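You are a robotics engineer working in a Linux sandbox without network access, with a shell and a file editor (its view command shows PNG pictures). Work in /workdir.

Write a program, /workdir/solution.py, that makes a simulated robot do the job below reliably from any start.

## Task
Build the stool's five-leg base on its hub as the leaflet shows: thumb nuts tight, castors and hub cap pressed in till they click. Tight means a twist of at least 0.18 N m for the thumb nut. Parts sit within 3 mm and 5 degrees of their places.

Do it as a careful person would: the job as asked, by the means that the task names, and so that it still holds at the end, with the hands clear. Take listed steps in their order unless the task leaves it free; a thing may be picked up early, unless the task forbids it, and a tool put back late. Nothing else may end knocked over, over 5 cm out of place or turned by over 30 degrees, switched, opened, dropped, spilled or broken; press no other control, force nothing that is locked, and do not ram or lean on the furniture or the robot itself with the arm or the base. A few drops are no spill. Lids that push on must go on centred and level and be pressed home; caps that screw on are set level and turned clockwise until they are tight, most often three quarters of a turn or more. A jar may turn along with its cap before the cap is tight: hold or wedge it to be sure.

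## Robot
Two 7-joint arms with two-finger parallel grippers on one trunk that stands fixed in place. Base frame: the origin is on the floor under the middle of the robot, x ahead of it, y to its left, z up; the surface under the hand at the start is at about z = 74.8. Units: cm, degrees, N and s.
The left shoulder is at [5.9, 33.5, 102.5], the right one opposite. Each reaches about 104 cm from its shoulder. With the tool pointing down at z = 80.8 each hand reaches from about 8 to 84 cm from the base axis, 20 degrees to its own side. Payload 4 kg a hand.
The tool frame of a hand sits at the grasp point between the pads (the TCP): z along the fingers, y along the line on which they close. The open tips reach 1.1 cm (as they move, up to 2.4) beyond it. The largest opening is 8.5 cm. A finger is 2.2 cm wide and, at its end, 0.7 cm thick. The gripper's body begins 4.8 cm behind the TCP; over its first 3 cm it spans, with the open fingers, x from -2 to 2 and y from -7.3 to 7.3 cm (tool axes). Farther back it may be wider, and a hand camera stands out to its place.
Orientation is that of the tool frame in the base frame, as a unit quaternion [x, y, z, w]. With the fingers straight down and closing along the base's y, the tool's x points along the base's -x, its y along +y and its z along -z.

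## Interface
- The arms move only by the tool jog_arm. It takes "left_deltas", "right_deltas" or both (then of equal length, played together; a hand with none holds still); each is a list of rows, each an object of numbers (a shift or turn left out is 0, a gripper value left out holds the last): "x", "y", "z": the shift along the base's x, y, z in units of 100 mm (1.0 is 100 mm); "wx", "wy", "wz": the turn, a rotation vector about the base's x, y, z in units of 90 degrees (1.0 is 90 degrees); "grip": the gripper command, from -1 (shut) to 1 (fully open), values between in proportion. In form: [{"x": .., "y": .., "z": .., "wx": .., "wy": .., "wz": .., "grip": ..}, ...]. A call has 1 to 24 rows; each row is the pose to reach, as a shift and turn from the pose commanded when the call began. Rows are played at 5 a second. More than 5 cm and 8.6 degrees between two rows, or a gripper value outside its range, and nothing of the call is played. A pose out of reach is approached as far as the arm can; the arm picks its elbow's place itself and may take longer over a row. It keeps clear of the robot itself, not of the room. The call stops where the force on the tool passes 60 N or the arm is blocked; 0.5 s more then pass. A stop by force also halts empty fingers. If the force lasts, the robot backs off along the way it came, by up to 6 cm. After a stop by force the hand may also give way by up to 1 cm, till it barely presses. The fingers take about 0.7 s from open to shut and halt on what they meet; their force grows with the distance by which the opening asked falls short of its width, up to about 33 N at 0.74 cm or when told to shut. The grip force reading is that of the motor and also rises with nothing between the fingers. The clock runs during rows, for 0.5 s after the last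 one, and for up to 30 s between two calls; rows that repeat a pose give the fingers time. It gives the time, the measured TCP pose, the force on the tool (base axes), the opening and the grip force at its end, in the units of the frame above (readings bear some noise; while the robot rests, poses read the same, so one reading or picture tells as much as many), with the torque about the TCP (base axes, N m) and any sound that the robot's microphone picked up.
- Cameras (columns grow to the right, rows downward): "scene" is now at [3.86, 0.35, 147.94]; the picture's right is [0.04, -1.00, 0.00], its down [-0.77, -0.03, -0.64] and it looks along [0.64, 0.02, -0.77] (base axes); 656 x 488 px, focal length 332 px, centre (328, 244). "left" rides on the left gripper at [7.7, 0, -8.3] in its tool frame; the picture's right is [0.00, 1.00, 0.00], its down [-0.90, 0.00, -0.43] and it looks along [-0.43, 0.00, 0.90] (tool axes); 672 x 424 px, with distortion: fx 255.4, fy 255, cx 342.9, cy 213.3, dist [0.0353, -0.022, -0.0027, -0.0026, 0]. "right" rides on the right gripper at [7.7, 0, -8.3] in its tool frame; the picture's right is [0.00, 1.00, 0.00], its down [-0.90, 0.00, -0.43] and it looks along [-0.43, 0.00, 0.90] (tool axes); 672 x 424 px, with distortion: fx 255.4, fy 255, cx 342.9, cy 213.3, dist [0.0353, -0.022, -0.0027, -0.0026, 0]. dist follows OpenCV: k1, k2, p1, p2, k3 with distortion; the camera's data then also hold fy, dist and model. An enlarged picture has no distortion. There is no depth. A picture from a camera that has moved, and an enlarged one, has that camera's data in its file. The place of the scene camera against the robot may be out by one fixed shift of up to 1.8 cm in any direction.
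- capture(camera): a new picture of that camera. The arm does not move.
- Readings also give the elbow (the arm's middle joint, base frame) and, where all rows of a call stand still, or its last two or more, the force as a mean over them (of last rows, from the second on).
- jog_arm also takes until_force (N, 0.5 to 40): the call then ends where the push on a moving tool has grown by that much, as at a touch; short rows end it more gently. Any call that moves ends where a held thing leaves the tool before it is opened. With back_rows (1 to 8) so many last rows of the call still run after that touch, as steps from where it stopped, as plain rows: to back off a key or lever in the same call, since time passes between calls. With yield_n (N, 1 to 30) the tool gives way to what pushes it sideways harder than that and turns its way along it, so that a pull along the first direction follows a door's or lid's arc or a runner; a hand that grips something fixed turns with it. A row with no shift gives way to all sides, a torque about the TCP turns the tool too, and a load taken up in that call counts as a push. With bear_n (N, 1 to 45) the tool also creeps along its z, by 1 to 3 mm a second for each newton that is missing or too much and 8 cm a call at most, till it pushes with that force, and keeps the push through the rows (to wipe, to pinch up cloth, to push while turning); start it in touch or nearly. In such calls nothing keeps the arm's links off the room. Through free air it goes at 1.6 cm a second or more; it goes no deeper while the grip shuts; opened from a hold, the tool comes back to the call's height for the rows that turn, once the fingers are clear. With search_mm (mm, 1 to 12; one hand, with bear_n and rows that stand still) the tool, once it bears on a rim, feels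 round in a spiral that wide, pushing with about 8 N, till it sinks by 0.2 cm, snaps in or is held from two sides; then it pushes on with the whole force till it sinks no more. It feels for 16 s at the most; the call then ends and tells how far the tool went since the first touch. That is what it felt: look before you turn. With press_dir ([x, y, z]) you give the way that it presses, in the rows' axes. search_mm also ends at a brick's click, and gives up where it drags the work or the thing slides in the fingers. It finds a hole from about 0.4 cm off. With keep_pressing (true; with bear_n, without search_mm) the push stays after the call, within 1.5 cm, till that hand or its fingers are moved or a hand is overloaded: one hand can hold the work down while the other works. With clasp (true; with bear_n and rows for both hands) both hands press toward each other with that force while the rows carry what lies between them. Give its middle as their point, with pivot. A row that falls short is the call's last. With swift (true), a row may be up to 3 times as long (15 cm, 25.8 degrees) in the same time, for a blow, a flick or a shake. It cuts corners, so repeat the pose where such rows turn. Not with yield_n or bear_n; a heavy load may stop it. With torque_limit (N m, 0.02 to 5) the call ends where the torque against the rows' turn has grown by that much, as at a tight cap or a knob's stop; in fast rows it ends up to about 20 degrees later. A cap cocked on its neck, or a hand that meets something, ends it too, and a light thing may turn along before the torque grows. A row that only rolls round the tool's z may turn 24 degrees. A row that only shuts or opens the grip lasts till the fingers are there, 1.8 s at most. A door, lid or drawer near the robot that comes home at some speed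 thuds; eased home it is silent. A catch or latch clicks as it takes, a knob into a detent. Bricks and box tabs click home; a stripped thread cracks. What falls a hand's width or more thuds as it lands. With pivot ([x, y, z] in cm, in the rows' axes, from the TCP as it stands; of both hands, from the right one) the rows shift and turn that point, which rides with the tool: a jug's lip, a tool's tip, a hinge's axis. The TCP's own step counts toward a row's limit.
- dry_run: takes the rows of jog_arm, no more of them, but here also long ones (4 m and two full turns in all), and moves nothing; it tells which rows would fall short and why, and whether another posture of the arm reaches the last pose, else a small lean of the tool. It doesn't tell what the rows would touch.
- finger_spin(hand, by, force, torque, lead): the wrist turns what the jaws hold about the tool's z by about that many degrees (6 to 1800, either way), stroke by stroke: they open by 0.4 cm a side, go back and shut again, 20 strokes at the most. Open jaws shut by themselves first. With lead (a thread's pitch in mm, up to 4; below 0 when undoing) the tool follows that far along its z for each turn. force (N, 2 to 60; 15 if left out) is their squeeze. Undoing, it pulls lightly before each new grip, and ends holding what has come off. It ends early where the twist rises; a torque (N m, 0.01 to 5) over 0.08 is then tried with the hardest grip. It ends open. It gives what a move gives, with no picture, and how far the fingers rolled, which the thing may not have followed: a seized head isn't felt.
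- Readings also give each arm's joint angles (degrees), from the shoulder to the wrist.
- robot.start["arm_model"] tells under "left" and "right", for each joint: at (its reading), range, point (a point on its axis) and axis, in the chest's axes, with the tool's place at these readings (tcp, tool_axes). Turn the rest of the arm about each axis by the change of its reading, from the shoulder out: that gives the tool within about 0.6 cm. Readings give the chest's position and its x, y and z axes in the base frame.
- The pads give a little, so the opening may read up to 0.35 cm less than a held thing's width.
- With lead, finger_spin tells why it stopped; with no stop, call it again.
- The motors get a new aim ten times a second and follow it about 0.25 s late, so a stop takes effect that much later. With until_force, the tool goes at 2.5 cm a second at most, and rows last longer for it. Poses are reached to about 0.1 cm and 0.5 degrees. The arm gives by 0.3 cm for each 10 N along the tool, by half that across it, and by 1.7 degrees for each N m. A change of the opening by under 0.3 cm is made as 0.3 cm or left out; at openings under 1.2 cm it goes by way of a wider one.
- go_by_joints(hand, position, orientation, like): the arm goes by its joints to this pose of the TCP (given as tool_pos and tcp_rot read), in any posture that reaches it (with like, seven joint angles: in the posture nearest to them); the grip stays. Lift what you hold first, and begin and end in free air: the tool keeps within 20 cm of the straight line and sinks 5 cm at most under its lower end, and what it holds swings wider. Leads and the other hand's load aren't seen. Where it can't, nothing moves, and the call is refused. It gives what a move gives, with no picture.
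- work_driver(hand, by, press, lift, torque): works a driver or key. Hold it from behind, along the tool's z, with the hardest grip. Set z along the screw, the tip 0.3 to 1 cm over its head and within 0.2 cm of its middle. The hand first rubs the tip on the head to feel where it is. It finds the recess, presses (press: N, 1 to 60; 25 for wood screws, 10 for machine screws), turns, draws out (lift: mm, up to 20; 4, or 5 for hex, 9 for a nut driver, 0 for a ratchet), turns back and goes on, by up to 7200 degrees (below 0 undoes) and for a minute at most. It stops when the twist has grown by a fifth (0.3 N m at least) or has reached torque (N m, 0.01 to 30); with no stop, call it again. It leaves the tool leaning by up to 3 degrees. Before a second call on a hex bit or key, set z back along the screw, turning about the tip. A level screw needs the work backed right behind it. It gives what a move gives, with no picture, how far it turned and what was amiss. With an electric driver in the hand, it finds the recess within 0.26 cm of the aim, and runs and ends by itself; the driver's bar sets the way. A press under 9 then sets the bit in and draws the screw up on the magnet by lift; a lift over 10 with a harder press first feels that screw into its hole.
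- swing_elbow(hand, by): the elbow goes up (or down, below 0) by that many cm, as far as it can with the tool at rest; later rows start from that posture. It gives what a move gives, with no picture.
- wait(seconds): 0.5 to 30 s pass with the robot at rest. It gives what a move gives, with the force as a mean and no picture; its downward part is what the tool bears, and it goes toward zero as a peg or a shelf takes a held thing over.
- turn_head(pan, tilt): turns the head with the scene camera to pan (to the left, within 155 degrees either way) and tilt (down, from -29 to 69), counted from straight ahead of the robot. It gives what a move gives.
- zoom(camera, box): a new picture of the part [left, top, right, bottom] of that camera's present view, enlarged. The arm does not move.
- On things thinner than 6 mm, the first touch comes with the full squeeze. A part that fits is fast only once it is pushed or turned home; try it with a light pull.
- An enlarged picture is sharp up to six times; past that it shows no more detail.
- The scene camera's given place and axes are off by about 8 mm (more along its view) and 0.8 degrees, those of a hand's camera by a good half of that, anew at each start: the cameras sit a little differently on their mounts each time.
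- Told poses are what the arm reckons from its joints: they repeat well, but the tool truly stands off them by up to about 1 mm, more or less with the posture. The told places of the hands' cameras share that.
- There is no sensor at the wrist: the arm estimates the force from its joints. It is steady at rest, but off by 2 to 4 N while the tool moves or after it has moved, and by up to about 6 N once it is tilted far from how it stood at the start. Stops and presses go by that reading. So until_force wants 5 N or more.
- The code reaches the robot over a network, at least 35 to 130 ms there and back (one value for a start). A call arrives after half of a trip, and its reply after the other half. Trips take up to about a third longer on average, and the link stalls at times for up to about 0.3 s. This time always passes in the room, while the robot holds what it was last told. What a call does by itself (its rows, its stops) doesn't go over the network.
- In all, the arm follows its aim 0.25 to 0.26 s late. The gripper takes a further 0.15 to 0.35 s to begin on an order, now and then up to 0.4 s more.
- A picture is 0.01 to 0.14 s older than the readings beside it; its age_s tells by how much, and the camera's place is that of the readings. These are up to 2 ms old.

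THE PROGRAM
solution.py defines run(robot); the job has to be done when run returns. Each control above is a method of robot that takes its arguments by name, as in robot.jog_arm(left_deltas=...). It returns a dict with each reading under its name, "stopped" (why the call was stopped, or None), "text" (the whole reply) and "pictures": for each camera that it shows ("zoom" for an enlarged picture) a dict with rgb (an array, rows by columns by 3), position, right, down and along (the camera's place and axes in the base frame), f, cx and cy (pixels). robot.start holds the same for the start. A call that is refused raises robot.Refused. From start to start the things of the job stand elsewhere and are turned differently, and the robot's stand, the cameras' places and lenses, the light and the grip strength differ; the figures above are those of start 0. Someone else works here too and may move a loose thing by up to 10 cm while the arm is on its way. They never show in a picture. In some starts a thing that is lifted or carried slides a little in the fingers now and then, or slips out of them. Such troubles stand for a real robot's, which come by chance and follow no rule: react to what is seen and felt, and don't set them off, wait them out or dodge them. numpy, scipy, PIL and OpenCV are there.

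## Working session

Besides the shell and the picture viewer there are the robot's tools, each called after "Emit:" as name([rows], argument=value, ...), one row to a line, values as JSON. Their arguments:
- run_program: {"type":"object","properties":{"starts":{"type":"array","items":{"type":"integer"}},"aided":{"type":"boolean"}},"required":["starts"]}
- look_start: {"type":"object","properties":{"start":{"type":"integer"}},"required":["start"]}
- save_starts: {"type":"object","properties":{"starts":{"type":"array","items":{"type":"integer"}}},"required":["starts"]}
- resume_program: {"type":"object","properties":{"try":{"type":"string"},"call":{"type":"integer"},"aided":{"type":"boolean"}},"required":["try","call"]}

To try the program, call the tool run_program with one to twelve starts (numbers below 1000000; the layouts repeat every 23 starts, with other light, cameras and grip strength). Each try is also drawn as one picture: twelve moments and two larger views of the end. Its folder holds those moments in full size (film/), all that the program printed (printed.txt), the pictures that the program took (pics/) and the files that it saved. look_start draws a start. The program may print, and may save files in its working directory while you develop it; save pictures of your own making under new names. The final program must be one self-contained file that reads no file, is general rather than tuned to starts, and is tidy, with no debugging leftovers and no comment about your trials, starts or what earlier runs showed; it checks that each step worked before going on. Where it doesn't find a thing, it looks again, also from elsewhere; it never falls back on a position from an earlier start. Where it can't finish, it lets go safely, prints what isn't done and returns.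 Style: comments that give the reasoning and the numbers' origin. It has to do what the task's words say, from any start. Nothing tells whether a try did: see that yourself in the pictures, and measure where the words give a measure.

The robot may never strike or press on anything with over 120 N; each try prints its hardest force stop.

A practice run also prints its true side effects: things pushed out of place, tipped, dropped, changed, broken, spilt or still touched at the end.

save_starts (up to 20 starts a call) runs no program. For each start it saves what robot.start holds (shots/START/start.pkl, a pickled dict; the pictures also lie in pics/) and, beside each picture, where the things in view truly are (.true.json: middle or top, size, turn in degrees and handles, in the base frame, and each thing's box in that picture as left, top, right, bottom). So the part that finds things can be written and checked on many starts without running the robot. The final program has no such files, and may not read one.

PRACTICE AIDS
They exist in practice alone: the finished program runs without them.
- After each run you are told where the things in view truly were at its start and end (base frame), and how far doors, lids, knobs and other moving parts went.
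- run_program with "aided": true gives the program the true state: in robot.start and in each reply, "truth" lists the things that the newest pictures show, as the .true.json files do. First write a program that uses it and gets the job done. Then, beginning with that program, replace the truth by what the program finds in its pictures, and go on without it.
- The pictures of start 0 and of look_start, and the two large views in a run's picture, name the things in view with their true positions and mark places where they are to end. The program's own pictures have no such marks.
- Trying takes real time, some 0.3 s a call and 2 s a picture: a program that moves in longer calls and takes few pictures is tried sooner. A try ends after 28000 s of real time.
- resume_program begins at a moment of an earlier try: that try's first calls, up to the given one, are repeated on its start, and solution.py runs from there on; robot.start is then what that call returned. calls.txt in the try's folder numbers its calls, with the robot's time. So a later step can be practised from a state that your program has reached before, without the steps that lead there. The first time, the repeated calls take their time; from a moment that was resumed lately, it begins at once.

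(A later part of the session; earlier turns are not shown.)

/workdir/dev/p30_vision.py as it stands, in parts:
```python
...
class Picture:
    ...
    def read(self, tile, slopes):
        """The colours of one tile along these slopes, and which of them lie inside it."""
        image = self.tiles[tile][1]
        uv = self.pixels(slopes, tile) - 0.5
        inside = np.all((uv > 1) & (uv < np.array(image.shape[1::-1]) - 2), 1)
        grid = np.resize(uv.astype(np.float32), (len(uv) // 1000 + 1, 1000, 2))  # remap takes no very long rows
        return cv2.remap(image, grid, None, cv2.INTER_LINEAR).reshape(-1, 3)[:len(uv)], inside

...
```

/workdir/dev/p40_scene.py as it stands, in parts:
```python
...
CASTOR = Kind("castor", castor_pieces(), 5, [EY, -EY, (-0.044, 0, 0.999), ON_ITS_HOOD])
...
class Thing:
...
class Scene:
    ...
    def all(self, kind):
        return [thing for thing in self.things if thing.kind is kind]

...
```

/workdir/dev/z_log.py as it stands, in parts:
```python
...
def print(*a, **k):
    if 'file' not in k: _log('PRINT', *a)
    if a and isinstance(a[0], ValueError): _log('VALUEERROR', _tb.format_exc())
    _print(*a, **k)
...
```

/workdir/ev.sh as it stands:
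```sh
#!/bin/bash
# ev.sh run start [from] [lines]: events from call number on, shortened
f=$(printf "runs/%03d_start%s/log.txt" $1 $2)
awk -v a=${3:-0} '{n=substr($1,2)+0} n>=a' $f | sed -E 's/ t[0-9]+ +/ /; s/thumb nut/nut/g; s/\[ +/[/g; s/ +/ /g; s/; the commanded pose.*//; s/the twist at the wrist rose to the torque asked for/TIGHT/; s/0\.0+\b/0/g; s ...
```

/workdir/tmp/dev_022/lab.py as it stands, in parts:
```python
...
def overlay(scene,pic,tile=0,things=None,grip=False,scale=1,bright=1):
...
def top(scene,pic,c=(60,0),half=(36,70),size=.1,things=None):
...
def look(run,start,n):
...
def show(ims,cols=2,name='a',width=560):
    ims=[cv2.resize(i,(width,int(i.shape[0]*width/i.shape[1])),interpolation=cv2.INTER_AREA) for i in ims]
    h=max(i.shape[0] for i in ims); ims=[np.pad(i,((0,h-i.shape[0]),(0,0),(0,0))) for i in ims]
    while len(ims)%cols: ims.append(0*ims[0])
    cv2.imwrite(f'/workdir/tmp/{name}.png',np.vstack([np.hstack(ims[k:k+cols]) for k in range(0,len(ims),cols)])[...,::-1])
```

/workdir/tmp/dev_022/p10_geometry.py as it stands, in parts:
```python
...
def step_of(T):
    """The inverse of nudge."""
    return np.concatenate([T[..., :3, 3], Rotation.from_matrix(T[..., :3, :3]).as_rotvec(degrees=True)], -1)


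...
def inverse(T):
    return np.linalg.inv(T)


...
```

```bash
cd /workdir && cat dev/p50_robot.py
```

```text
# ----------------------------------------------------------------------------------------------
# The arms
# ----------------------------------------------------------------------------------------------

# From the task's text: the left shoulder, the hand camera in the tool frame, and the arm's give in cm per N.
SHOULDER = np.array([5.9, 33.5, 102.5])
HAND_CAMERA, HAND_CAMERA_WAY = np.array([7.7, 0, -8.3]), np.array([-0.43, 0, 0.9])
GIVE = 0.03
UPPER_ARM, FOREARM, HAND = 42.1, 31.4, 31.0  # from the arm's model; the hand runs from the wrist to the TCP
# Beside the table and out of the head's view of it; the joint angles follow from the arm's model, with the elbow up.
PARKING, PARKED_JOINTS = np.array([30, 73, 99, 0, 0, 0, -10.0]), [-59, 24, 0, 87, 0, 69, 69]
HOVER = 8.0  # this far back along the fingers, the hand camera has the grasp point in the middle of its picture
CLEARANCE = 2.0  # a part is carried so far over everything, since it may slide down in the fingers by 1.5 cm
CATCHING, UNCATCHING = ("snap", "click"), ("pop",)  # the sounds of a push fit

Posture = collections.namedtuple("Posture", "stretch bend twist roll azimuth room reach slant")


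class Setback(Exception):
    """A step went otherwise than planned."""


def tool_pose(coordinates):
    """The tool's pose from seven numbers: position, lean from upright (a rotation vector), the camera's heading."""
    coordinates = np.asarray(coordinates, float)
    return nudge(coordinates[..., :6]) @ turn(EZ, coordinates[..., 6]) @ turn(EX, 180)


def tool_coordinates(T):
    """The inverse of tool_pose."""
    lean = swing(-EZ, T[:3, 2])
    return np.array([*T[:3, 3], *step_of(lean)[3:], heading((inverse(lean) @ T)[:3, 0])])


def lean_of(T):
    return angle_between(T[..., :3, 2], -EZ)


def in_steps(corners, length, degrees=7.5):
    """Tool poses along straight lines through these coordinates, the first left out, at most so far apart.

    The robot allows 5 cm and 8.6 degrees between two rows.
    """
    steps = []
    for a, b in zip(corners, corners[1:]):
        turning = np.linalg.norm((b - a)[3:6]) + abs((b - a)[6])
        count = int(max(np.linalg.norm((b - a)[:3]) / length, turning / degrees)) + 1
        steps.extend(np.linspace(a, b, count + 1)[1:])
    return tool_pose(steps)


def as_rows(start, poses):
    """Tool poses as the robot wants them: from the start, in units of 10 cm and 90 degrees."""
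    shifts = (poses[:, :3, 3] - start[:3, 3]) / 10
    turns = step_of(poses @ inverse(start))[:, 3:] / 90
    return [dict(zip(("x", "y", "z", "wx", "wy", "wz"), map(float, row))) for row in np.hstack([shifts, turns])]


@functools.lru_cache(None)
def gripper_points(closed, opened):
    """Points on the fingers, as they stand at both openings, and points on the rest of the hand."""
    def thinned(pieces, spacing):
        shape = Shape(pieces, spacing)
        # The pads' corners come first, so that they are among those kept.
        points = np.vstack([*pieces[0][0], *pieces[1][0], shape.corners, shape.edge_points])
        return points[np.unique(np.round(points / spacing), axis=0, return_index=True)[1]]

    fingers = np.vstack([thinned(finger_pieces(opening), 0.7) for opening in {closed, opened}])
    return fingers, thinned(body_pieces(), 2.0)


def headroom(heights, T, closed, opened, margin):
    """How far the gripper stays above the map at tool poses T, with the margin to the sides."""
    fingers, body = gripper_points(round(closed, 1), round(opened, 1))
    # The body's mesh is rough, so it gets more room.
    return -np.maximum(heights.rise(carried(T, fingers), margin).max(-1),
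                       heights.rise(carried(T, body), 1.0).max(-1) + 0.6)


def headroom_from_hover(heights, T, closed, opened, margin):
    """The same for the whole way between hovering and T."""
    return np.min([headroom(heights, T @ shift(z=-back), closed, opened, margin) for back in (0, HOVER / 2, HOVER)], 0)


class Link:
    """Passes calls to the robot and keeps its newest readings."""

    def __init__(self, robot):
        self.robot, self.readings = robot, robot.start
        self.sounds = set()  # those that were heard and haven't been asked about yet

    def call(self, control, **arguments):
        try:
            reply = getattr(self.robot, control)(**arguments)
        except self.robot.Refused as refusal:
            raise Setback(f"{control} was refused: {refusal}") from refusal
        if "left_tool_pos" in reply:
            self.readings = reply
        self.sounds.update(sound for sound in CATCHING + UNCATCHING if sound in str(reply.get("heard", "")))
        return reply

    def has_heard(self, sounds):
        """Whether one of these sounds was heard since the last time that they were asked about."""
        heard = self.sounds.intersection(sounds)
        self.sounds -= heard
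        return bool(heard)

    def picture(self, camera, boxes, **known):
        """A whole picture, and enlarged parts of it. boxes(picture) gives their corners in pixels."""
        picture = Picture(camera, self.call("capture", camera=camera.name)["pictures"][camera.name], **known)
        size = np.array(picture.tiles[0][1].shape[1::-1], float)
        for low, high in boxes(picture):
            # A zoom keeps the picture's proportions, and shows no more detail beyond six times.
            half = size / 2 * np.clip(np.max((high - low) / size), 1 / 6, 0.9)
            middle = np.clip((low + high) / 2, half, size - half)
            reply = self.call("zoom", camera=camera.name, box=[*map(float, middle - half), *map(float, middle + half)])
            picture.add(reply["pictures"]["zoom"])
        return picture


class Arm:
    def __init__(self, link, name, bearing):
        self.link, self.name, self.camera = link, name, Camera(name)
        self.side = 1 if name == "left" else -1
        self.shoulder = SHOULDER * (1, self.side, 1)
        self.gripping = False
        self.hold = np.eye(4)  # the tool's pose in the frame of the part that it holds
        self.offset = np.zeros(3)  # makes the told places of the two arms agree
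        # If the work lies to this arm's side, it parks that much farther round.
        farther = max(0, self.side * bearing)
        self.parking = (pose(self.shoulder) @ turn(EZ, self.side * farther) @ pose(-self.shoulder)
                        @ tool_pose(PARKING * (1, self.side, 1, 1, 1, 1, self.side)))
        self.parked_joints = [PARKED_JOINTS[0] - farther, *PARKED_JOINTS[1:]]

    def reading(self, what):
        return self.link.readings[f"{self.name}_{what}"]

    @property
    def tool(self):
        return pose(self.reading("tool_pos") + self.offset, Rotation.from_quat(self.reading("tcp_rot")).as_matrix())

    @property
    def opening(self):
        return self.reading("grip_width")

    @property
    def holds_something(self):
        return self.gripping and self.opening > 0.9  # the thinnest thing that is gripped is a nut's sleeve, 1.36 cm

    def posture(self, T):
        """How the arm would stand for these tool poses, with its elbow up and, as it likes it, a little outward.

        Bend, twist and roll are the angles of the wrist's joints; the stretch runs from the shoulder to the wrist.
        """
        x, z = T[..., :3, 0], T[..., :3, 2]
        line = T[..., :3, 3] - HAND * z - self.shoulder
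        stretch, along = np.linalg.norm(line, axis=-1, keepdims=True), unit(line)
        up = unit(EZ - along * along[..., 2:])
        foot = (UPPER_ARM ** 2 - FOREARM ** 2 + stretch ** 2) / (2 * stretch)
        aside = unit(up + 0.15 * self.side * np.cross(up, along))
        elbow = foot * along + np.sqrt(np.maximum(UPPER_ARM ** 2 - foot ** 2, 1)) * aside
        forearm = line - elbow
        hinge = unit(np.cross(forearm, z))
        roll = np.degrees(np.arctan2(np.sum(x * hinge, -1), np.sum(x * np.cross(z, hinge), -1)))
        twist = angle_between(hinge, np.cross(elbow, forearm))
        # The wrist's room is its distance from the line between the shoulders.
        wrist = line + self.shoulder
        room = np.hypot(wrist[..., 0] - SHOULDER[0], np.maximum(np.abs(wrist[..., 1]) - SHOULDER[1], 0))
        # The upper arm's slant is counted from upright, toward the wrist.
        level = line * (1, 1, 0)
        slant = 90 - angle_between(elbow, level)
        return Posture(stretch[..., 0], angle_between(forearm, z), twist, roll, heading(line), room, level, slant)

    def strain(self, T):
        """A cost that grows toward the ends of the joints' ranges, and is infinite beyond them."""
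        p = self.posture(T)
        # Each entry: a value, where it begins to be awkward, and where it ends. The hard ends keep a little
        # inside the arm's model: elbow 2 to 145 degrees, wrist bend 117, last joint 175. With the upper arm
        # upright the first and third joints are in line, and wind up against each other.
        ranges = [(p.stretch, 66, 72.3), (-p.stretch, -33, -25.3), (p.bend, 95, 112), (p.twist, 60, 140),
                  (np.abs(p.roll), 110, 150), (-p.room, -17, -9), (-p.slant, -18, -4)]
        shares = np.array([np.maximum(0, (value - easy) / (end - easy)) for value, easy, end in ranges])
        return np.where(shares.max(0) > 1, np.inf, (shares ** 2).sum(0) + np.maximum(0, 25 - p.bend) / 25)

    def route(self, start, target, heights, load=np.zeros((0, 3)), roll=None):
        """The corners of a way that lifts the gripper and its load just enough to clear everything."""
        a, b = tool_coordinates(start), tool_coordinates(target)
        # The last joint can't pass its stop, so the hand may have to turn the long way round.
        now, then = self.posture(start), self.posture(target)
        expected = then.roll - (now.roll if roll is None else roll) + wrapped(then.azimuth - now.azimuth)
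        b[6] = a[6] + expected + wrapped(b[6] - a[6] - expected)
        count = int(max(np.linalg.norm((b - a)[:3]) / 2.5, np.linalg.norm((b - a)[3:]) / 7)) + 1
        line = np.linspace(a, b, count + 1)
        if count > 1:
            # The wrist goes round the shoulder, not over it; 42 cm out the upper arm slants by about 20 degrees.
            reach = self.posture(tool_pose(line)).reach
            radius = np.linalg.norm(reach, axis=1)
            least = np.linspace(*np.minimum(radius[[0, -1]], 42), count + 1)
            line[:, :3] += unit(reach) * np.maximum(0, least - radius)[:, None]
            points = carried(tool_pose(line), np.vstack([*gripper_points(4.0, 8.5), load]))
            rise = heights.rise(points, 1.6)
            # The wall is no thing to go over. Any loose thing that isn't on the map is under 6 cm high.
            rise = np.maximum(np.where(rise < 50, rise, 0) + CLEARANCE, heights.table_height + 6 - points[..., 2])
            need = ndimage.maximum_filter1d(line[:, 2] + rise.max(1), 3)
            # The way rises once and sinks once.
            arch = np.minimum(np.maximum.accumulate(need), np.maximum.accumulate(need[::-1])[::-1])
            line[:, 2] = np.maximum(line[:, 2], arch)
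        corners = np.vstack([a, line, b])
        return corners[np.append(True, np.abs(np.diff(corners, axis=0)).max(1) > 0)]

    @property
    def roll(self):
        """The last joint's angle, counted as in a posture."""
        return -self.side * self.reading("joint angles")[6]

    def jog(self, rows, **options):
        reply = self.link.call("jog_arm", **{f"{self.name}_deltas": rows}, **options)
        if "left the tool" in (reply["stopped"] or ""):
            self.gripping = False
            raise Setback("a part slipped out of the fingers")
        return reply

    def play(self, poses, **options):
        """Moves through the poses, and tells whether that went to the end."""
        start = self.tool
        # 23 rows turn by less than half a turn, so that their rotation vectors don't jump.
        for part in np.array_split(poses, (len(poses) + 22) // 23):
            if self.jog(as_rows(start, part), **options)["stopped"]:
                return False
            start = part[-1]
        return True

    def is_at(self, target, length, degrees):
        return bool(are_near(self.tool, target, length, degrees))

    def move(self, target, step=1.5, **options):
        """Goes straight to a pose nearby, and tells whether it got there."""
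        a, b = tool_coordinates(self.tool), tool_coordinates(target)
        b[6] = a[6] + wrapped(b[6] - a[6])
        return self.play(in_steps([a, b], step, 5), **options) and self.is_at(target, 0.5, 3)

    def feel_to(self, target, force=8):
        """The same, but gently, stopping at anything that is in the way."""
        # The force reading wanders while the arm moves, so one stop doesn't prove an obstacle.
        return self.move(target, 0.35, until_force=force) or self.move(target, 0.2, until_force=7)

    def feel_exactly_to(self, target):
        """A second move takes out what the first one has left over."""
        return self.feel_to(target) and (self.is_at(target, 0.025, 0.2) or self.move(target))

    def travel(self, target, heights, load=np.zeros((0, 3))):
        """Goes to a pose over everything on the map. The load is a held part's points in the tool frame."""
        corners = self.route(self.tool, target, heights, load, self.roll)
        if len(corners) > 1 and not (self.play(in_steps(corners, 3.0)) and self.is_at(target, 0.7, 3)):
            raise Setback(f"the {self.name} arm fell short of a pose")

    def can_follow(self, targets, heights):
        """Asks the robot whether it would reach these poses one after the other."""
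        corners = [tool_coordinates(self.tool)]
        for k, target in enumerate(targets):
            route = self.route(targets[k - 1] if k else self.tool, target, heights, roll=None if k else self.roll)
            route[:, 6] += 360 * np.round((corners[-1][6] - route[0, 6]) / 360)
            # A dry run takes long rows, but few: six to a route show which way the hand turns.
            corners.extend(route[np.unique(np.linspace(0, len(route) - 1, 7).round().astype(int))[1:]])
        rows = as_rows(self.tool, tool_pose(corners[1:]))
        return not any("short" in key for key in self.link.call("dry_run", **{f"{self.name}_deltas": rows}))

    def push(self, force, **options):
        """Presses down, and then takes the push off again. A search times itself; a plain push lasts 1.4 s."""
        self.jog([{}] * (1 if options else 7), bear_n=force, press_dir=[0, 0, -1], **options)
        self.jog([{"z": GIVE * float(np.clip(self.reading("force")[2], 0, force)) / 10}])

    def grip(self, opening):
        """Sets the fingers' opening; 0 is the hardest grip."""
        self.gripping = opening == 0
        self.jog([{"grip": float(min(opening / 4.25 - 1, 1))}])

    def look(self, scene, point, radius):
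        """A picture from where the hand is, with what lies within the radius of the point enlarged."""
        def boxes(picture):
            middle = picture.pixels(picture.slopes(point))
            half = picture.tiles[0][0]["f"] * radius / np.linalg.norm(point - picture.eye)
            return [(middle - half, middle + half)]

        gripper = gripper_shape(round(self.opening, 1)), self.tool
        picture = self.link.picture(self.camera, boxes, offset=self.offset, gripper=gripper)
        picture.set_balance(scene)
        return picture

    def viewpoints(self, point, distance, heights):
        """Tool poses in reach and in free air from which the camera looks at the point, with their strains."""
        ways = turn(EZ, np.arange(0.0, 360, 45))[:, :3, 0]
        leans = np.vstack([np.zeros(3), 20 * ways, 35 * ways])
        poses = tool_pose([[*point, *lean, yaw] for lean in leans for yaw in range(0, 360, 30)])
        poses = poses @ pose(-HAND_CAMERA - distance * HAND_CAMERA_WAY)
        strain = self.strain(poses) + lean_of(poses) / 40
        good = np.isfinite(strain) & (headroom(heights, poses, 8.5, 8.5, 1.6) > 3)
        return poses[good], strain[good]

    @property
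    def is_wound_up(self):
        """Whether the shoulder has flipped over or the elbow is far aside, which the planner doesn't count on."""
        first, second, third = self.reading("joint angles")[:3]
        return abs(first) > 125 or second < 0 or abs(third) > 90

    def raise_elbow(self, tolerance):
        """The elbow drifts aside as the arm works, which uses up the last joint's range."""
        if abs(wrapped(self.roll - self.posture(self.tool).roll)) > tolerance:
            self.link.call("swing_elbow", hand=self.name, by=15)

    def park(self, heights):
        """Takes the hand out of the way, and leaves the arm in the posture that the planner counts on."""
        if self.is_at(self.parking, 1, 5) and not self.is_wound_up:
            return
        try:
            self.travel(self.parking, heights)
        except Setback:
            self.move(shift(z=max(0, heights.table_height + 30 - self.tool[2, 3])) @ self.tool)
        if self.is_wound_up or not self.is_at(self.parking, 1, 5):
            self.link.call("go_by_joints", hand=self.name, like=self.parked_joints,
                           position=(self.parking[:3, 3] - self.offset).tolist(),
                           orientation=Rotation.from_matrix(self.parking[:3, :3]).as_quat().tolist())
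        else:
            self.raise_elbow(8)
```

```bash
cd /workdir && ./ev.sh 23 79 690 62 210; sed -n 765,775p runs/023_start79/calls.log | cut -c1-220
```

```text
#690 spin 980 None
#691 spin 720 None
#692 spin 476.0 TIGHT
#695 sits True e0.80 [0.12 -0.01 0.05] 0.7 true[0.04 0.02 -0.02]/0
#695 review
#702 sits True e0.85 [0 0.06 0.05] 0.3 true[0.01 0.12 0 ]/0
#702 sits True e0.74 [-0.02 -0.06 0 ] 0.3 true[-0.1 -0.01 0 ]/0
#702 sits True e0.89 [0.06 -0.07 0.06] 2.0 true[0.08 0 0 ]/0
#702 sits True e0.84 [-0.08 0.03 -0.03] 0.4 true[-0.12 0 0 ]/0
#702 sits True e0.85 [-0.01 -0.02 -0.07] 0.2 true[-0.08 0.05 0 ]/0
#702 sits True e0.80 [-0.03 -0.02 -0.07] 0.5 true[-0.07 0.07 0 ]/0
#702 sits True e0.85 [-0.07 0 -0.09] 1.3 true[-0.06 0.06 0 ]/0
#702 sits True e0.86 [0.01 0.03 -0.07] 0.6 true[-0.07 0.06 0 ]/0
#702 sits True e0.90 [0.02 -0.02 -0.1 ] 1.1 true[-0.07 0 0 ]/0
#702 inspect right castor[44.8 -25.1 78.7]/3 e0.61 -> leg[44. -12. 83.] c0.1 w4.4+2.0 lean 3/0
#708 TRANSFER right castor[44.9 -25. 78.7]/3 e0.67 -> leg[44. -12. 83.] c-1.4 w4.4+2.0 lean 3/0
#715 between True e0.54 [-0.01 -0.01 -0.08] 0.6 true[0.05 0.03 -0.06]/3
#720 in hand [0.02 0 0.15 0.01 0.55 -0.37] goal [0.01 0.01 0 ] true[0.03 0.06 -0.05]/0
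#723 lower True [-0.01 -0.01 0.13 0.07 0.05 -0.08] F [-0.4, -0.3, 1.0]
#726 heard snap
#731 sits True e0.56 [-0.02 0.02 0.07] 0.4 true[0.04 0.1 -0.05]/0
#731 inspect right castor[52.9 -23.8 78.7]/3 e0.91 -> leg[44. 11. 83.] c0.4 w4.4+2.0 lean 3/0
#736 TRANSFER right castor[52.9 -23.8 78.7]/3 e0.75 -> leg[44. 11. 83.] c-1.1 w4.4+2.0 lean 3/0
#743 between True e0.75 [0.01 -0.02 -0.03] 0.5 true[0.06 -0.12 -0.06]/3
#748 in hand [0.19 0 0.22 -0.06 0.02 -0.15] goal [0 0.02 0 ] true[0.01 -0.03 -0.32]/1
#751 lower True [-0.08 -0.01 0.41 0.06 0.39 0.07] F [1.3, -1.1, -1.5]
#752 heard snap
#757 sits True e0.58 [0 -0.05 0.09] 0.7 true[0.08 -0.07 -0.06]/0
#757 inspect right castor[70.6 -24.6 78.7]/3 e0.66 -> leg[66. -19. 83.] c1.1 w4.4+2.0 lean 3/0
#762 TRANSFER right castor[70.6 -24.5 78.7]/3 e0.77 -> leg[66. -19. 83.] c-0.4 w4.4+2.0 lean 3/0
#768 between True e0.87 [0.09 0.02 -0.02] 4.1 true[-0.16 -0.02 -0.06]/3
#771 stopped stopped in row 17 (right hand): the held thing left the tool
#771 PRINT a part slipped out of the fingers
#772 look everywhere; missing []
#782 refresh 1s new castor[70.8 -21.3 77.8]/47 e0.20; gone castor[70.6 -24.5 78.7]
#782 table 20 ['hub[61.6 -0.5 77.8]/0 e0.23', 'kit[61.8 -33.4 75.6]/0 e0.40', 'leaflet[86.9 9.2 87.2]/0 e0.48']
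#782 inspect right castor[70.8 -21.3 77.8]/47 e0.20 -> kit[69. -27. 80.] c3.4 w4.4+2.0 lean 2/45
#788 refresh 2s new castor[86.2 -13.6 82. ]/86 e0.29; gone castor[70.8 -21.3 77.8]
#788 inspect right castor[59.9 -25. 78.7]/3 e0.73 -> leg[66. -19. 83.] c0.1 w4.4+2.0 lean 3/0
#792 TRANSFER right castor[59.9 -25. 78.7]/3 e0.81 -> leg[66. -19. 83.] c-1.4 w4.4+2.0 lean 3/0
#798 between True e0.77 [-0.02 0.01 -0.03] 1.1 true[0.05 0.03 -0.06]/3
#803 in hand [-0.03 0 0.1 0.12 0.41 0.16] goal [-0.11 -0.01 0 ] true[-0.1 0.22 -0.05]/0
#806 lower True [-0.02 -0.02 0.15 0.04 0.39 0.08] F [-1.3, 0.5, 1.0]
#807 heard snap
#812 sits True e0.85 [-0.01 0.01 0.01] 0.7 true[-0.07 0.25 -0.06]/0
#812 inspect right castor[67.2 -37.5 77. ]/90 e0.84 -> kit[53. -24. 80.] c7.5 w4.3+2.0 lean 30/64
#813 short row 11, 12 (row 11: joint 7 at its end (1 is at the shoulder); short by 0.4 cm and 34.0 degrees; another posture of the arm reaches the last pose)
#814 inspect right castor[67.2 -37.5 77. ]/90 e0.84 -> kit[45. -25. 80.] c7.5 w4.3+2.0 lean 30/64
#815 short row 11, 12 (row 11: joint 2, 7 at its end (1 is at the shoulder); short by 0.7 cm and 50 degrees; another posture of the arm reaches the last pose)
#816 inspect right castor[67.2 -37.5 77. ]/90 e0.84 -> kit[45. -25. 80.] c7.9 w4.3+2.0 lean 30/64
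#817 short row 6, 7 (row 6: joint 7 at its end (1 is at the shoulder); short by 0.9 cm and 69.0 degrees; another posture of the arm reaches the last pose)
#818 short row 6 (row 6: joint 7 at its end (1 is at the shoulder); short by 0.9 cm and 69.0 degrees; another posture of the arm reaches the last pose)
#818 inspect right castor[67.2 -37.5 77. ]/90 e0.84 -> kit[52. -25. 80.] c8.3 w4.3+2.0 lean 30/64
#819 short row 11, 12 (row 11: joint 2, 7 at its end (1 is at the shoulder); short by 0.6 cm and 56.0 degrees; another posture of the arm reaches the last pose)
#820 inspect right castor[67.2 -37.5 77. ]/90 e0.84 -> kit[53. -24. 80.] c8.5 w4.3+2.0 lean 30/64
#825 TRANSFER right castor[67.2 -37.4 77. ]/90 e0.88 -> kit[53. -24. 80.] c7.0 w4.3+2.0 lean 30/64
#831 between True e0.89 [0.01 -0.07 0.1 ] 0.2 true[-0.11 -0.07 0.04]/90
#839 in hand [0.02 -0.04 -0.04 0.03 0.17 -0.2 ] goal [-0.11 -0.09 -0.03] true[0.08 0.05 0.02]/0
#842 lower True [0.02 -0.05 -0.1 -0.37 0.07 0.04] F [-0.4, -0.2, 5.7]
#846 inspect left castor[53.1 -23.8 78.7]/0 e0.55 -> leg[66. 18. 83.] c2.1 w4.4+2.0 lean 15/15
#856 TRANSFER left castor[53.1 -23.6 78.7]/3 e0.88 -> leg[66. 18. 83.] c-0.2 w4.4+2.0 lean 18/15
#862 between True e0.81 [-0.01 -0.01 -0.02] 1.0 true[0.01 -0.02 -0.06]/3
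765 t2216 jog_arm right 22 {'until_force': 8} p[70.6, -24.54, 81.01] F[-0.2, -0.3, -1.4] T[0.1, -0.02, 0.05] w6.4 q[7, 62, 0, 48, 1, 73, 11]  
766 t2217 jog_arm right 1  p[70.58, -24.56, 81.15] F[-0.7, -0.3, -1.1] T[0.09, -0.11, -0.09] w6.4 q[7, 61, -1, 48, 1, 73, 11]  
767 t2217 capture   {'camera': 'right'}  {'taken': ''}
768 t2217 zoom   {'camera': 'right'}  {'2.11 times; it has an f, cx and cy of its own': ''}
769 t2219 jog_arm right 1  grip 0.0 p[70.59, -24.55, 81.14] F[-0.6, -0.1, -1.1] T[0.07, -0.11, -0.09] w4.44 q[7, 61, -1, 48, 1, 73, 11]  
770 t2221 jog_arm right 5 {'until_force': 11} p[70.63, -24.52, 82.61] F[-0.7, 0.0, -2.0] T[0.05, -0.18, -0.11] w4.44 q[7, 60, -1, 47, 1, 75, 11]  
771 t2225 jog_arm right 17  p[66.0, -18.96, 87.79] F[0.1, 1.0, 1.0] T[-0.05, -0.03, -0.14] w3.32 q[21, 50, 19, 61, -15, 71, -76] stopped in row 17 (right hand): the held thing left the tool; the commanded pose is now the
772 t2226 jog_arm right 1  p[66.0, -18.96, 88.02] F[0.5, 0.4, 0.9] T[0.03, 0.07, -0.16] w0.0 q[21, 50, 18, 61, -15, 71, -76]  
773 t2229 jog_arm right 14  p[46.52, -46.84, 93.44] F[-1.3, -0.8, 0.5] T[0.17, -0.16, -0.13] w0.0 q[-10, 23, 12, 100, -6, 58, -9]  
774 t2232 jog_arm right 14  p[26.98, -74.71, 98.95] F[-1.0, 0.4, -0.6] T[0.04, -0.11, -0.09] w0.0 q[-56, 24, 12, 87, -5, 70, 74]  
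775 t2233 swing_elbow right  {'by': 15} p[26.99, -74.66, 98.95] F[-1.0, 0.6, -0.2] T[0.04, -0.12, -0.1] w0.0 q[-55, 24, 12, 87, -5, 70, 74]  {'right hand out of reach, approached as far as the arm can': 'row 1'}
```

```bash
cd /workdir && ./ev.sh 23 73 140 10 210; echo ...; ./ev.sh 23 73 205 10; echo ...; ./ev.sh 23 73 335 10; echo ...; ./ev.sh 23 73 690 16 240; sed -n 708,716p runs/023_start73/calls.log | cut -c1-240
```

```text
#140 in hand [0.1 0.02 0.07 0.18 -0.49 -1.75] goal [0.05 0.13 0.02] true[0.06 0.48 0.63]/23
#144 stopped stopped in row 1 (right hand): it sank and bears again, or is held from two sides
#145 lower False [0.05 -0.51 -0.56 -2.95 0.64 0.72] F [-1.3, 2.3, 0.2]
#148 in hand [-0.05 -0.02 0.09 -0.16 0.52 1.09] goal [0.08 0.12 0.02] true[0.12 0.4 0.8 ]/29
#151 lower True [0.03 -0.15 -0.12 -0.32 -0.12 0.58] F [-0.6, 4.3, 2.9]
#153 heard thud
#155 inspect left castor[72.7 18.5 76.2]/90 e0.43 -> free[69. 45. 76.] c9.5 w4.8+2.0 lean 0/0
#164 TRANSFER left castor[72.6 18.4 76.2]/90 e0.85 -> free[69. 45. 76.] c6.4 w4.8+2.0 lean 0/0
#170 between True e0.85 [0.07 -0.04 0.14] 0.1 true[-0.05 -0.07 -0.03]/90
#176 in hand [-0.01 -0.04 -0.13 -0.06 -0.28 0.17] goal [0 0 0.] true[0.19 0.06 -0.21]/90
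...
#207 sits True e0.86 [0.02 -0.04 0.11] 0.5 true[0.15 -0.02 -0.07]/0
#207 inspect left leg[45.1 33. 75.3]/0 e0.48 -> hub[51. 13. 78.] c0.2 w3.0+2.0 lean 0/0
#212 TRANSFER left leg[45.2 32.9 75.3]/0 e0.92 -> hub[51. 13. 78.] c-1.3 w3.0+2.0 lean 0/0
#218 between True e0.81 [0 0.01 0.04] 0.4 true[0.1 -0.03 -0.08]/0
#221 stopped stopped in row 4 (left hand): the held thing left the tool
#221 PRINT a part slipped out of the fingers
#222 look everywhere; missing []
#230 refresh 2s gone castor[39.8 -14.9 78.8]
#230 table 19 ['hub[56.5 9.6 77.8]/0 e0.29', 'kit[56.5 -23.3 75.7]/0 e0.42', 'leaflet[88.4 12.2 87.3]/0 e0.49']
#249 refresh 5s new nut[69.8 -21.4 75.4]/0 e0.89; gone nut[69.8 -21.4 76.1]
...
#335 short row 6, 7, 8 (row 6: joint 7 at its end (1 is at the shoulder); short by 1.6 cm and 53.0 degrees; another posture of the arm reaches the last pose)
#336 short row 6 (row 6: joint 7 at its end (1 is at the shoulder); short by 1.6 cm and 53.0 degrees; another posture of the arm reaches the last pose)
#336 inspect left leg[76.4 52.1 75.3]/0 e0.95 -> hub[51. 6. 78.] c3.3 w2.7+2.0 lean 15/15
#341 TRANSFER left leg[76.4 52.1 75.3]/0 e0.93 -> hub[51. 6. 78.] c1.8 w2.7+2.0 lean 15/15
#347 between True e0.82 [0.02 0 0.08] 0.3 true[0.07 -0.02 -0.08]/0
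#350 stopped stopped in row 1 (left hand): the held thing left the tool
#350 PRINT a part slipped out of the fingers
#351 look everywhere; missing []
#360 refresh 2s new leg[77.6 53.3 75.3]/0 e0.41; gone castor[90.5 -11.9 80.7]; gone leg[76.4 52.1 75.3]
#360 table 19 ['hub[56.5 9.6 77.8]/0 e0.29', 'kit[56.5 -23.3 75.7]/0 e0.42', 'leaflet[88.4 12.2 87.3]/0 e0.49']
...
#691 lower True [0.01 -0.01 0.14 0.21 0.3 -0.21] F [-0.8, -0.1, -1.8]
#692 heard snap
#697 sits True e0.63 [0.03 -0.05 0.11] 0.5 true[0.2 -0.09 -0.12]/0
#697 inspect right castor[62.6 -24.3 77. ]/90 e0.83 -> kit[47. -16. 80.] c6.0 w4.3+2.0 lean 30/64
#705 TRANSFER right castor[62.6 -24.2 77. ]/90 e0.87 -> kit[55. -16. 80.] c3.3 w4.3+2.0 lean 30/64
#711 between True e0.89 [-0.04 -0.03 0.12] 0.6 true[-0.02 0.11 -0.03]/90
#714 stopped stopped in row 6 (right hand): the held thing left the tool
#714 PRINT a part slipped out of the fingers
#715 look everywhere; missing []
#725 refresh 1s new castor[61.9 -26.2 77. ]/90 e0.44; gone castor[89.4 -10.9 86.4]; gone castor[62.6 -24.2 77. ]
#725 table 19 ['hub[56.5 9.6 77.8]/0 e0.29', 'kit[56.5 -23.3 75.7]/0 e0.42', 'leaflet[88.4 12.2 87.3]/0 e0.49']
#804 refresh 1s new castor[85.6 36.3 81.4]/90 e0.20
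#804 inspect left castor[61.8 -26.2 77. ]/90 e0.73 -> kit[48. -13. 80.] c6.2 w4.3+2.0 lean 30/64
#805 short row 8, 9, 10, 11, 12 (row 8: joint 7 at its end (1 is at the shoulder); short by 1.0 cm and 122.0 degrees; another posture of the arm reaches the last pose)
#806 inspect right castor[61.8 -26.2 77. ]/90 e0.73 -> kit[47. -16. 80.] c6.2 w4.3+2.0 lean 30/64
#813 TRANSFER right castor[61.8 -26.1 77. ]/90 e0.87 -> kit[55. -16. 80.] c3.5 w4.3+2.0 lean 30/64
708 t2130 jog_arm right 22 {'until_force': 8} p[61.21, -25.77, 79.44] F[1.2, -0.6, 0.3] T[0.09, 0.17, -0.03] w6.27 q[-23, 48, -24, 99, -23, 25, 88]  
709 t2131 jog_arm right 1  p[61.31, -25.76, 79.59] F[0.4, -0.7, -0.3] T[0.18, 0.02, -0.03] w6.27 q[-23, 48, -24, 99, -23, 25, 88]  
710 t2131 capture   {'camera': 'right'}  {'taken': ''}
711 t2131 zoom   {'camera': 'right'}  {'2.23 times; it has an f, cx and cy of its own': ''}
712 t2133 jog_arm right 1  grip 0.0 p[61.28, -25.71, 79.63] F[1.4, -1.0, 0.2] T[0.27, 0.31, 0.03] w4.29 q[-23, 48, -24, 99, -23, 26, 88]  
713 t2135 jog_arm right 5 {'until_force': 11} p[61.25, -25.71, 81.06] F[0.5, 0.1, -0.9] T[0.13, 0.11, -0.24] w4.29 q[-23, 47, -24, 99, -23, 28, 87]  
714 t2136 jog_arm right 19  p[60.78, -25.03, 85.06] F[-0.1, 2.0, -0.5] T[-0.1, -0.08, -0.14] w2.75 q[-21, 43, -21, 95, -27, 38, 79] stopped in row 6 (right hand): the held thing left the tool; the commanded pose is now the measured one 
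715 t2137 jog_arm right 2  p[60.75, -25.09, 87.94] F[-0.2, 1.2, -0.2] T[-0.1, -0.02, -0.09] w0.0 q[-21, 40, -20, 94, -27, 41, 76]  
716 t2140 jog_arm right 12  p[45.37, -49.03, 93.48] F[-1.3, -0.8, 0.5] T[0.26, 0.01, -0.15] w0.0 q[-38, 24, -6, 100, -16, 60, 71]  
```

```bash
cd /workdir && ./ev.sh 23 73 60 24 210; sed -n 128,155p runs/023_start73/calls.log | cut -c1-230; cat > tmp/k3.py <<'E'
exec(open('dev/lab.py').read())
ims=[]
for n in (134,140,148,155):
    sc,pic,d=look(23,73,n); print(n,[(t['centre'],t['tilt']) for t in d['truth'] if 'castor' in t['name']], step_of(d['hold']))
    th=[Thing(CASTOR,d['tool']@inverse(d['hold']))] if 134<n<155 else sc.all(CASTOR)
    ims.append(overlay(sc,pic,1,th,bright=1.3))
show(ims,2)
E
python tmp/k3.py
```

```text
#62 inspect right nut[53.4 -10 75.4]/88 e0.43 -> free[70 -21. 75.] c4.5 w2.6+2.0 lean 29/60
#67 TRANSFER right nut[53.4 -9.8 75.4]/90 e0.80 -> free[70 -21. 75.] c3.3 w2.6+2.0 lean 30/60
#73 between True e0.78 [-0.07 -0.09 -0.06] 0.5 true[-0.03 -0.09 -0.09]/90
#79 in hand [-0.13 -0.02 -0.08 -0.02 0.44 -0.21] goal [0 0 0.] true[0.04 0.1 -0.24]/1
#82 lower True [0.02 0.09 0.06 -0.13 0.35 -0.01] F [-1.3, 1.9, 0.4]
#86 inspect right castor[44.4 -7.1 76.2]/90 e0.56 -> kit[55. -15. 80.] c5.5 w4.3+2.0 lean 30/64
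#93 TRANSFER right castor[44.5 -7. 76.2]/90 e0.85 -> kit[55. -15. 80.] c4.0 w4.3+2.0 lean 30/64
#100 between True e0.87 [-0.02 0.04 0.1 ] 1.0 true[0.12 -0.07 -0.03]/90
#106 in hand [0.02 -0.11 -0.07 -0.65 0.17 0.05] goal [0.21 0.08 0 ] true[0.03 0.08 -0.23]/1
#109 lower True [0.02 0.07 0.05 -0.09 0.03 -0.28] F [1.5, 3.2, 0.6]
#113 inspect right castor[57.2 -0.8 77.4]/90 e0.70 -> kit[40 -15. 80.] c7.8 w4.6+0.8 lean 30/60
#119 TRANSFER right castor[57.3 -0.8 77.4]/90 e0.83 -> kit[40 -15. 80.] c6.3 w4.6+0.8 lean 30/60
#126 between True e0.87 [-0.04 0.01 0.09] 0.5 true[0.1 0.1 -0.03]/90
#132 in hand [0.06 -0.06 -0.04 -0.31 0.12 -0.19] goal [0.04 0.08 0.01] true[0.06 0.05 -0.14]/0
#137 lower False [0.37 -0.05 1.14 -0.27 0.18 1.62] F [0.9, 3.5, 1.1]
#140 in hand [0.1 0.02 0.07 0.18 -0.49 -1.75] goal [0.05 0.13 0.02] true[0.06 0.48 0.63]/23
#144 stopped stopped in row 1 (right hand): it sank and bears again, or is held from two sides
#145 lower False [0.05 -0.51 -0.56 -2.95 0.64 0.72] F [-1.3, 2.3, 0.2]
#148 in hand [-0.05 -0.02 0.09 -0.16 0.52 1.09] goal [0.08 0.12 0.02] true[0.12 0.4 0.8 ]/29
#151 lower True [0.03 -0.15 -0.12 -0.32 -0.12 0.58] F [-0.6, 4.3, 2.9]
#153 heard thud
#155 inspect left castor[72.7 18.5 76.2]/90 e0.43 -> free[69. 45. 76.] c9.5 w4.8+2.0 lean 0/0
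#164 TRANSFER left castor[72.6 18.4 76.2]/90 e0.85 -> free[69. 45. 76.] c6.4 w4.8+2.0 lean 0/0
#170 between True e0.85 [0.07 -0.04 0.14] 0.1 true[-0.05 -0.07 -0.03]/90
128 t256 jog_arm right 5 {'until_force': 11} p[55.08, -0.1, 81.76] F[0.0, -0.4, -2.6] T[0.31, -0.16, 0.06] w4.6 q[62, 48, 23, 91, 20, 34, -85]  
129 t261 jog_arm right 17  p[49.75, -8.15, 85.59] F[-0.2, 1.5, -2.3] T[0.12, -0.12, 0.03] w4.6 q[-2, 33, -28, 116, -13, 12, -62]  
130 t264 jog_arm right 16  p[39.58, -17.87, 84.87] F[0.2, 2.3, 0.6] T[-0.42, 0.08, -0.37] w4.6 q[-55, 64, -53, 123, -23, 30, -53]  
131 t264 capture   {'camera': 'right'}  {'taken': ''}
132 t264 zoom   {'camera': 'right'}  {'1.64 times; it has an f, cx and cy of its own': ''}
133 t267 jog_arm right 5 {'until_force': 8} p[39.66, -17.82, 83.52] F[1.1, 2.0, 0.2] T[-0.36, -0.03, -0.13] w4.6 q[-54, 66, -52, 123, -23, 28, -52]  
134 t268 jog_arm right 1  p[39.51, -17.72, 83.41] F[1.8, 1.9, 0.3] T[-0.27, -0.11, -0.13] w4.6 q[-54, 66, -52, 123, -23, 28, -52]  
135 t269 jog_arm right 16 {'until_force': 6} p[39.51, -17.72, 83.04] F[1.2, 2.1, 0.4] T[-0.01, -0.06, -0.25] w4.6 q[-54, 66, -52, 123, -23, 28, -51] stopped in row 6 (right hand): the force on the tool changed by as much as was as
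136 t286 jog_arm right 1 {'bear_n': 8, 'press_dir': [0, 0, -1], 'search_mm': 3} p[39.37, -17.83, 82.16] F[0.5, 1.5, 3.4] T[-0.07, -0.08, -0.38] w4.6 q[-54, 68, -50, 123, -23, 28, -48]  {'the right tool went since the first touch':
137 t287 jog_arm right 1  p[39.29, -17.72, 82.15] F[0.9, 3.5, 1.1] T[-0.06, -0.25, -0.13] w4.6 q[-53, 67, -50, 122, -23, 29, -49]  
138 t290 jog_arm right 8 {'until_force': 11} p[39.34, -17.77, 84.87] F[-0.1, 1.6, -2.6] T[-0.02, -0.07, -0.33] w4.6 q[-53, 63, -51, 122, -25, 32, -51]  
139 t290 capture   {'camera': 'right'}  {'taken': ''}
140 t290 zoom   {'camera': 'right'}  {'1.62 times; it has an f, cx and cy of its own': ''}
141 t292 jog_arm right 4 {'until_force': 8} p[39.63, -17.72, 83.52] F[0.5, 1.1, -1.3] T[-0.23, 0.11, -0.28] w4.6 q[-54, 66, -51, 122, -25, 30, -50]  
142 t292 jog_arm right 1  p[39.62, -17.72, 83.62] F[0.0, 1.0, -2.1] T[-0.01, -0.03, -0.31] w4.6 q[-54, 65, -51, 122, -26, 30, -50]  
143 t295 jog_arm right 17 {'until_force': 6} p[39.57, -17.66, 82.09] F[0.3, 3.6, 1.5] T[-0.29, 0.22, -0.28] w4.6 q[-54, 68, -50, 122, -25, 28, -48] stopped in row 12 (right hand): the force on the tool changed by as much as was as
144 t300 jog_arm right 1 {'bear_n': 8, 'press_dir': [0, 0, -1], 'search_mm': 3} p[39.56, -17.25, 80.39] F[-1.4, 2.6, 2.6] T[-0.36, -0.12, -0.48] w4.6 q[-54, 73, -49, 121, -24, 28, -45] stopped in row 1 (right hand): it sank and be
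145 t301 jog_arm right 1  p[39.59, -17.27, 80.45] F[-1.3, 2.3, 0.2] T[-0.33, -0.06, -0.58] w4.6 q[-54, 73, -49, 121, -24, 28, -45]  
146 t304 jog_arm right 14 {'until_force': 11} p[39.56, -17.24, 85.12] F[-0.4, 2.9, -1.3] T[-0.32, 0.04, -0.38] w4.6 q[-55, 66, -52, 122, -27, 32, -48]  
147 t304 capture   {'camera': 'right'}  {'taken': ''}
148 t304 zoom   {'camera': 'right'}  {'1.57 times; it has an f, cx and cy of its own': ''}
149 t306 jog_arm right 5 {'until_force': 8} p[39.61, -17.84, 83.54] F[0.9, 1.8, 0.0] T[-0.23, 0.06, -0.14] w4.6 q[-54, 66, -51, 123, -26, 30, -48]  
150 t307 jog_arm right 1  p[39.62, -17.84, 83.55] F[0.9, 1.9, -0.1] T[-0.16, 0.04, -0.18] w4.6 q[-54, 66, -51, 123, -26, 30, -48]  
151 t311 jog_arm right 16 {'until_force': 6} p[39.63, -17.69, 81.02] F[-0.6, 4.3, 2.9] T[0.08, -0.13, -0.34] w4.6 q[-53, 70, -48, 121, -25, 29, -46]  
152 t313 jog_arm right 1  grip 5.5 p[39.65, -17.68, 80.98] F[-0.9, 1.1, 0.3] T[-0.19, -0.09, -0.33] w5.48 q[-53, 70, -48, 121, -25, 29, -46]  
153 t316 jog_arm right 11  p[39.7, -24.93, 84.57] F[-0.7, 2.4, 0.4] T[-0.18, -0.02, -0.43] w5.48 q[-60, 62, -46, 117, -22, 44, -47]  {'heard': 'thud'}
154 t316 capture   {'camera': 'right'}  {'taken': ''}
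155 t316 zoom   {'camera': 'right'}  {'2.70 times; it has an f, cx and cy of its own': ''}
134 [([72.8, -7.2, 76.2], 90), ([39.7, -15.0, 82.5], 0), ([62.7, -24.2, 77.0], 90), ([54.9, -15.4, 78.6], 3), ([72.6, 18.4, 76.2], 90)] [ -0.     2.87   0.91  90.73  90.73 -52.38]
140 [([72.8, -7.2, 76.2], 90), ([39.4, -14.5, 83.1], 23), ([62.7, -24.2, 77.0], 90), ([54.9, -15.4, 78.6], 3), ([72.6, 18.4, 76.2], 90)] [  0.05   2.81   0.94  89.94  89.35 -53.63]
148 [([72.8, -7.2, 76.2], 90), ([39.7, -13.8, 83.7], 29), ([62.7, -24.2, 77.0], 90), ([54.9, -15.4, 78.6], 3), ([72.6, 18.4, 76.2], 90)] [  0.03   2.83   1.06  91.26  88.12 -52.19]
155 [([72.8, -7.2, 76.2], 90), ([29.0, -24.3, 2.4], 90), ([62.7, -24.2, 77.0], 90), ([54.9, -15.4, 78.6], 3), ([72.6, 18.4, 76.2], 90)] [  0.05   2.93   1.06  90.31  88.73 -53.28]
```

View /workdir/tmp/a.png

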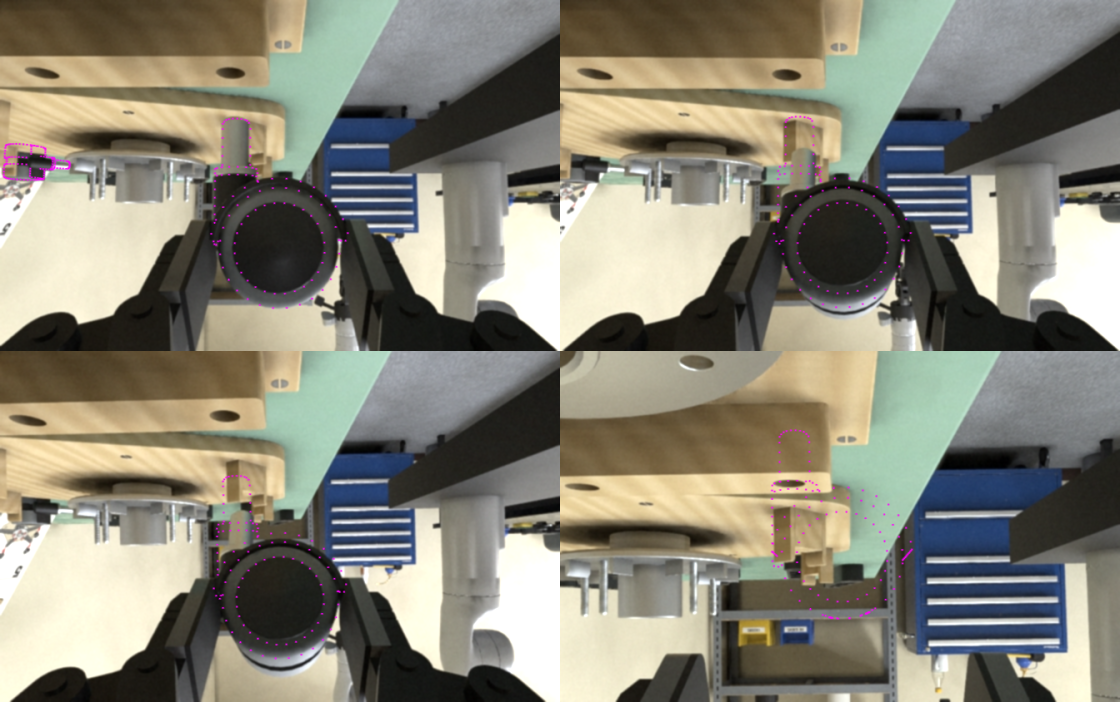

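```bash
cd /workdir && cat > tmp/k3.py <<'E'
exec(open('dev/lab.py').read())
ims=[]
for n in (782,788,803,895):
    sc,pic,d=look(23,79,n); print(n,[(t['centre'],t['tilt'],t['yaw']) for t in d['truth'] if 'castor' in t['name']])
    if n==782: ims.append(top(sc,pic,(68,-20),(10,16),.05,things=[]))
    else: ims.append(overlay(sc,pic,0,[],bright=1.3))
show(ims,2)
E
python tmp/k3.py; ./ev.sh 23 79 873 10 230
```

```text
782 [([66.7, -20.0, 81.9], 26, -58.0), ([67.2, -37.4, 77.0], 90, 34.0), ([44.2, -12.0, 81.4], 0, -144.0), ([59.8, -25.0, 78.6], 3, 180.0), ([44.2, 11.0, 81.4], 0, 144.0)]
788 [([66.7, -20.0, 81.9], 26, -58.0), ([67.2, -37.4, 77.0], 90, 34.0), ([44.2, -12.0, 81.4], 0, -144.0), ([59.8, -25.0, 78.6], 3, 180.0), ([44.2, 11.0, 81.4], 0, 144.0)]
803 [([68.0, -18.9, 77.3], 125, 155.0), ([67.2, -37.4, 77.0], 90, 34.0), ([44.2, -12.0, 81.4], 0, -144.0), ([66.1, -19.0, 85.2], 0, -72.0), ([44.2, 11.0, 81.4], 0, 144.0)]
895 [([68.0, -18.9, 77.3], 125, 154.0), ([66.0, 18.2, 81.4], 0, 72.0), ([44.2, -12.0, 81.4], 0, -144.0), ([66.0, -19.0, 81.4], 0, -71.0), ([44.2, 11.0, 81.4], 0, 144.0)]
#873 heard snap
#878 sits True e0.89 [-0.03 -0.06 0.1 ] 1.2 true[-0.17 -0.1 -0.06]/0
#878 study castor[86.2 -13.6 82. ]/86 e0.29
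#884 refresh 1s new castor[69. -19.2 77.9]/148 e0.63; gone castor[86.2 -13.6 82. ]
#884 study castor[69. -19.2 77.9]/148 e0.63
#887 refresh 0s new castor[68.1 -19. 77.2]/126 e0.78; gone castor[69. -19.2 77.9]
#895 cross 3 castor[68.1 -19. 77.3]/125 e0.74 [-0.79 -0.19 -0.58] true[0 0.02 0.09]/125
#895 PRINT there is no way to go on with the castor
#896 look everywhere; missing []
#905 table 20 ['hub[61.6 -0.5 77.8]/0 e0.23', 'kit[61.8 -33.4 75.6]/0 e0.40', 'leaflet[86.9 9.2 87.2]/0 e0.48', 'castor[68.1 -19. 77.3]/125 e0.74']
```

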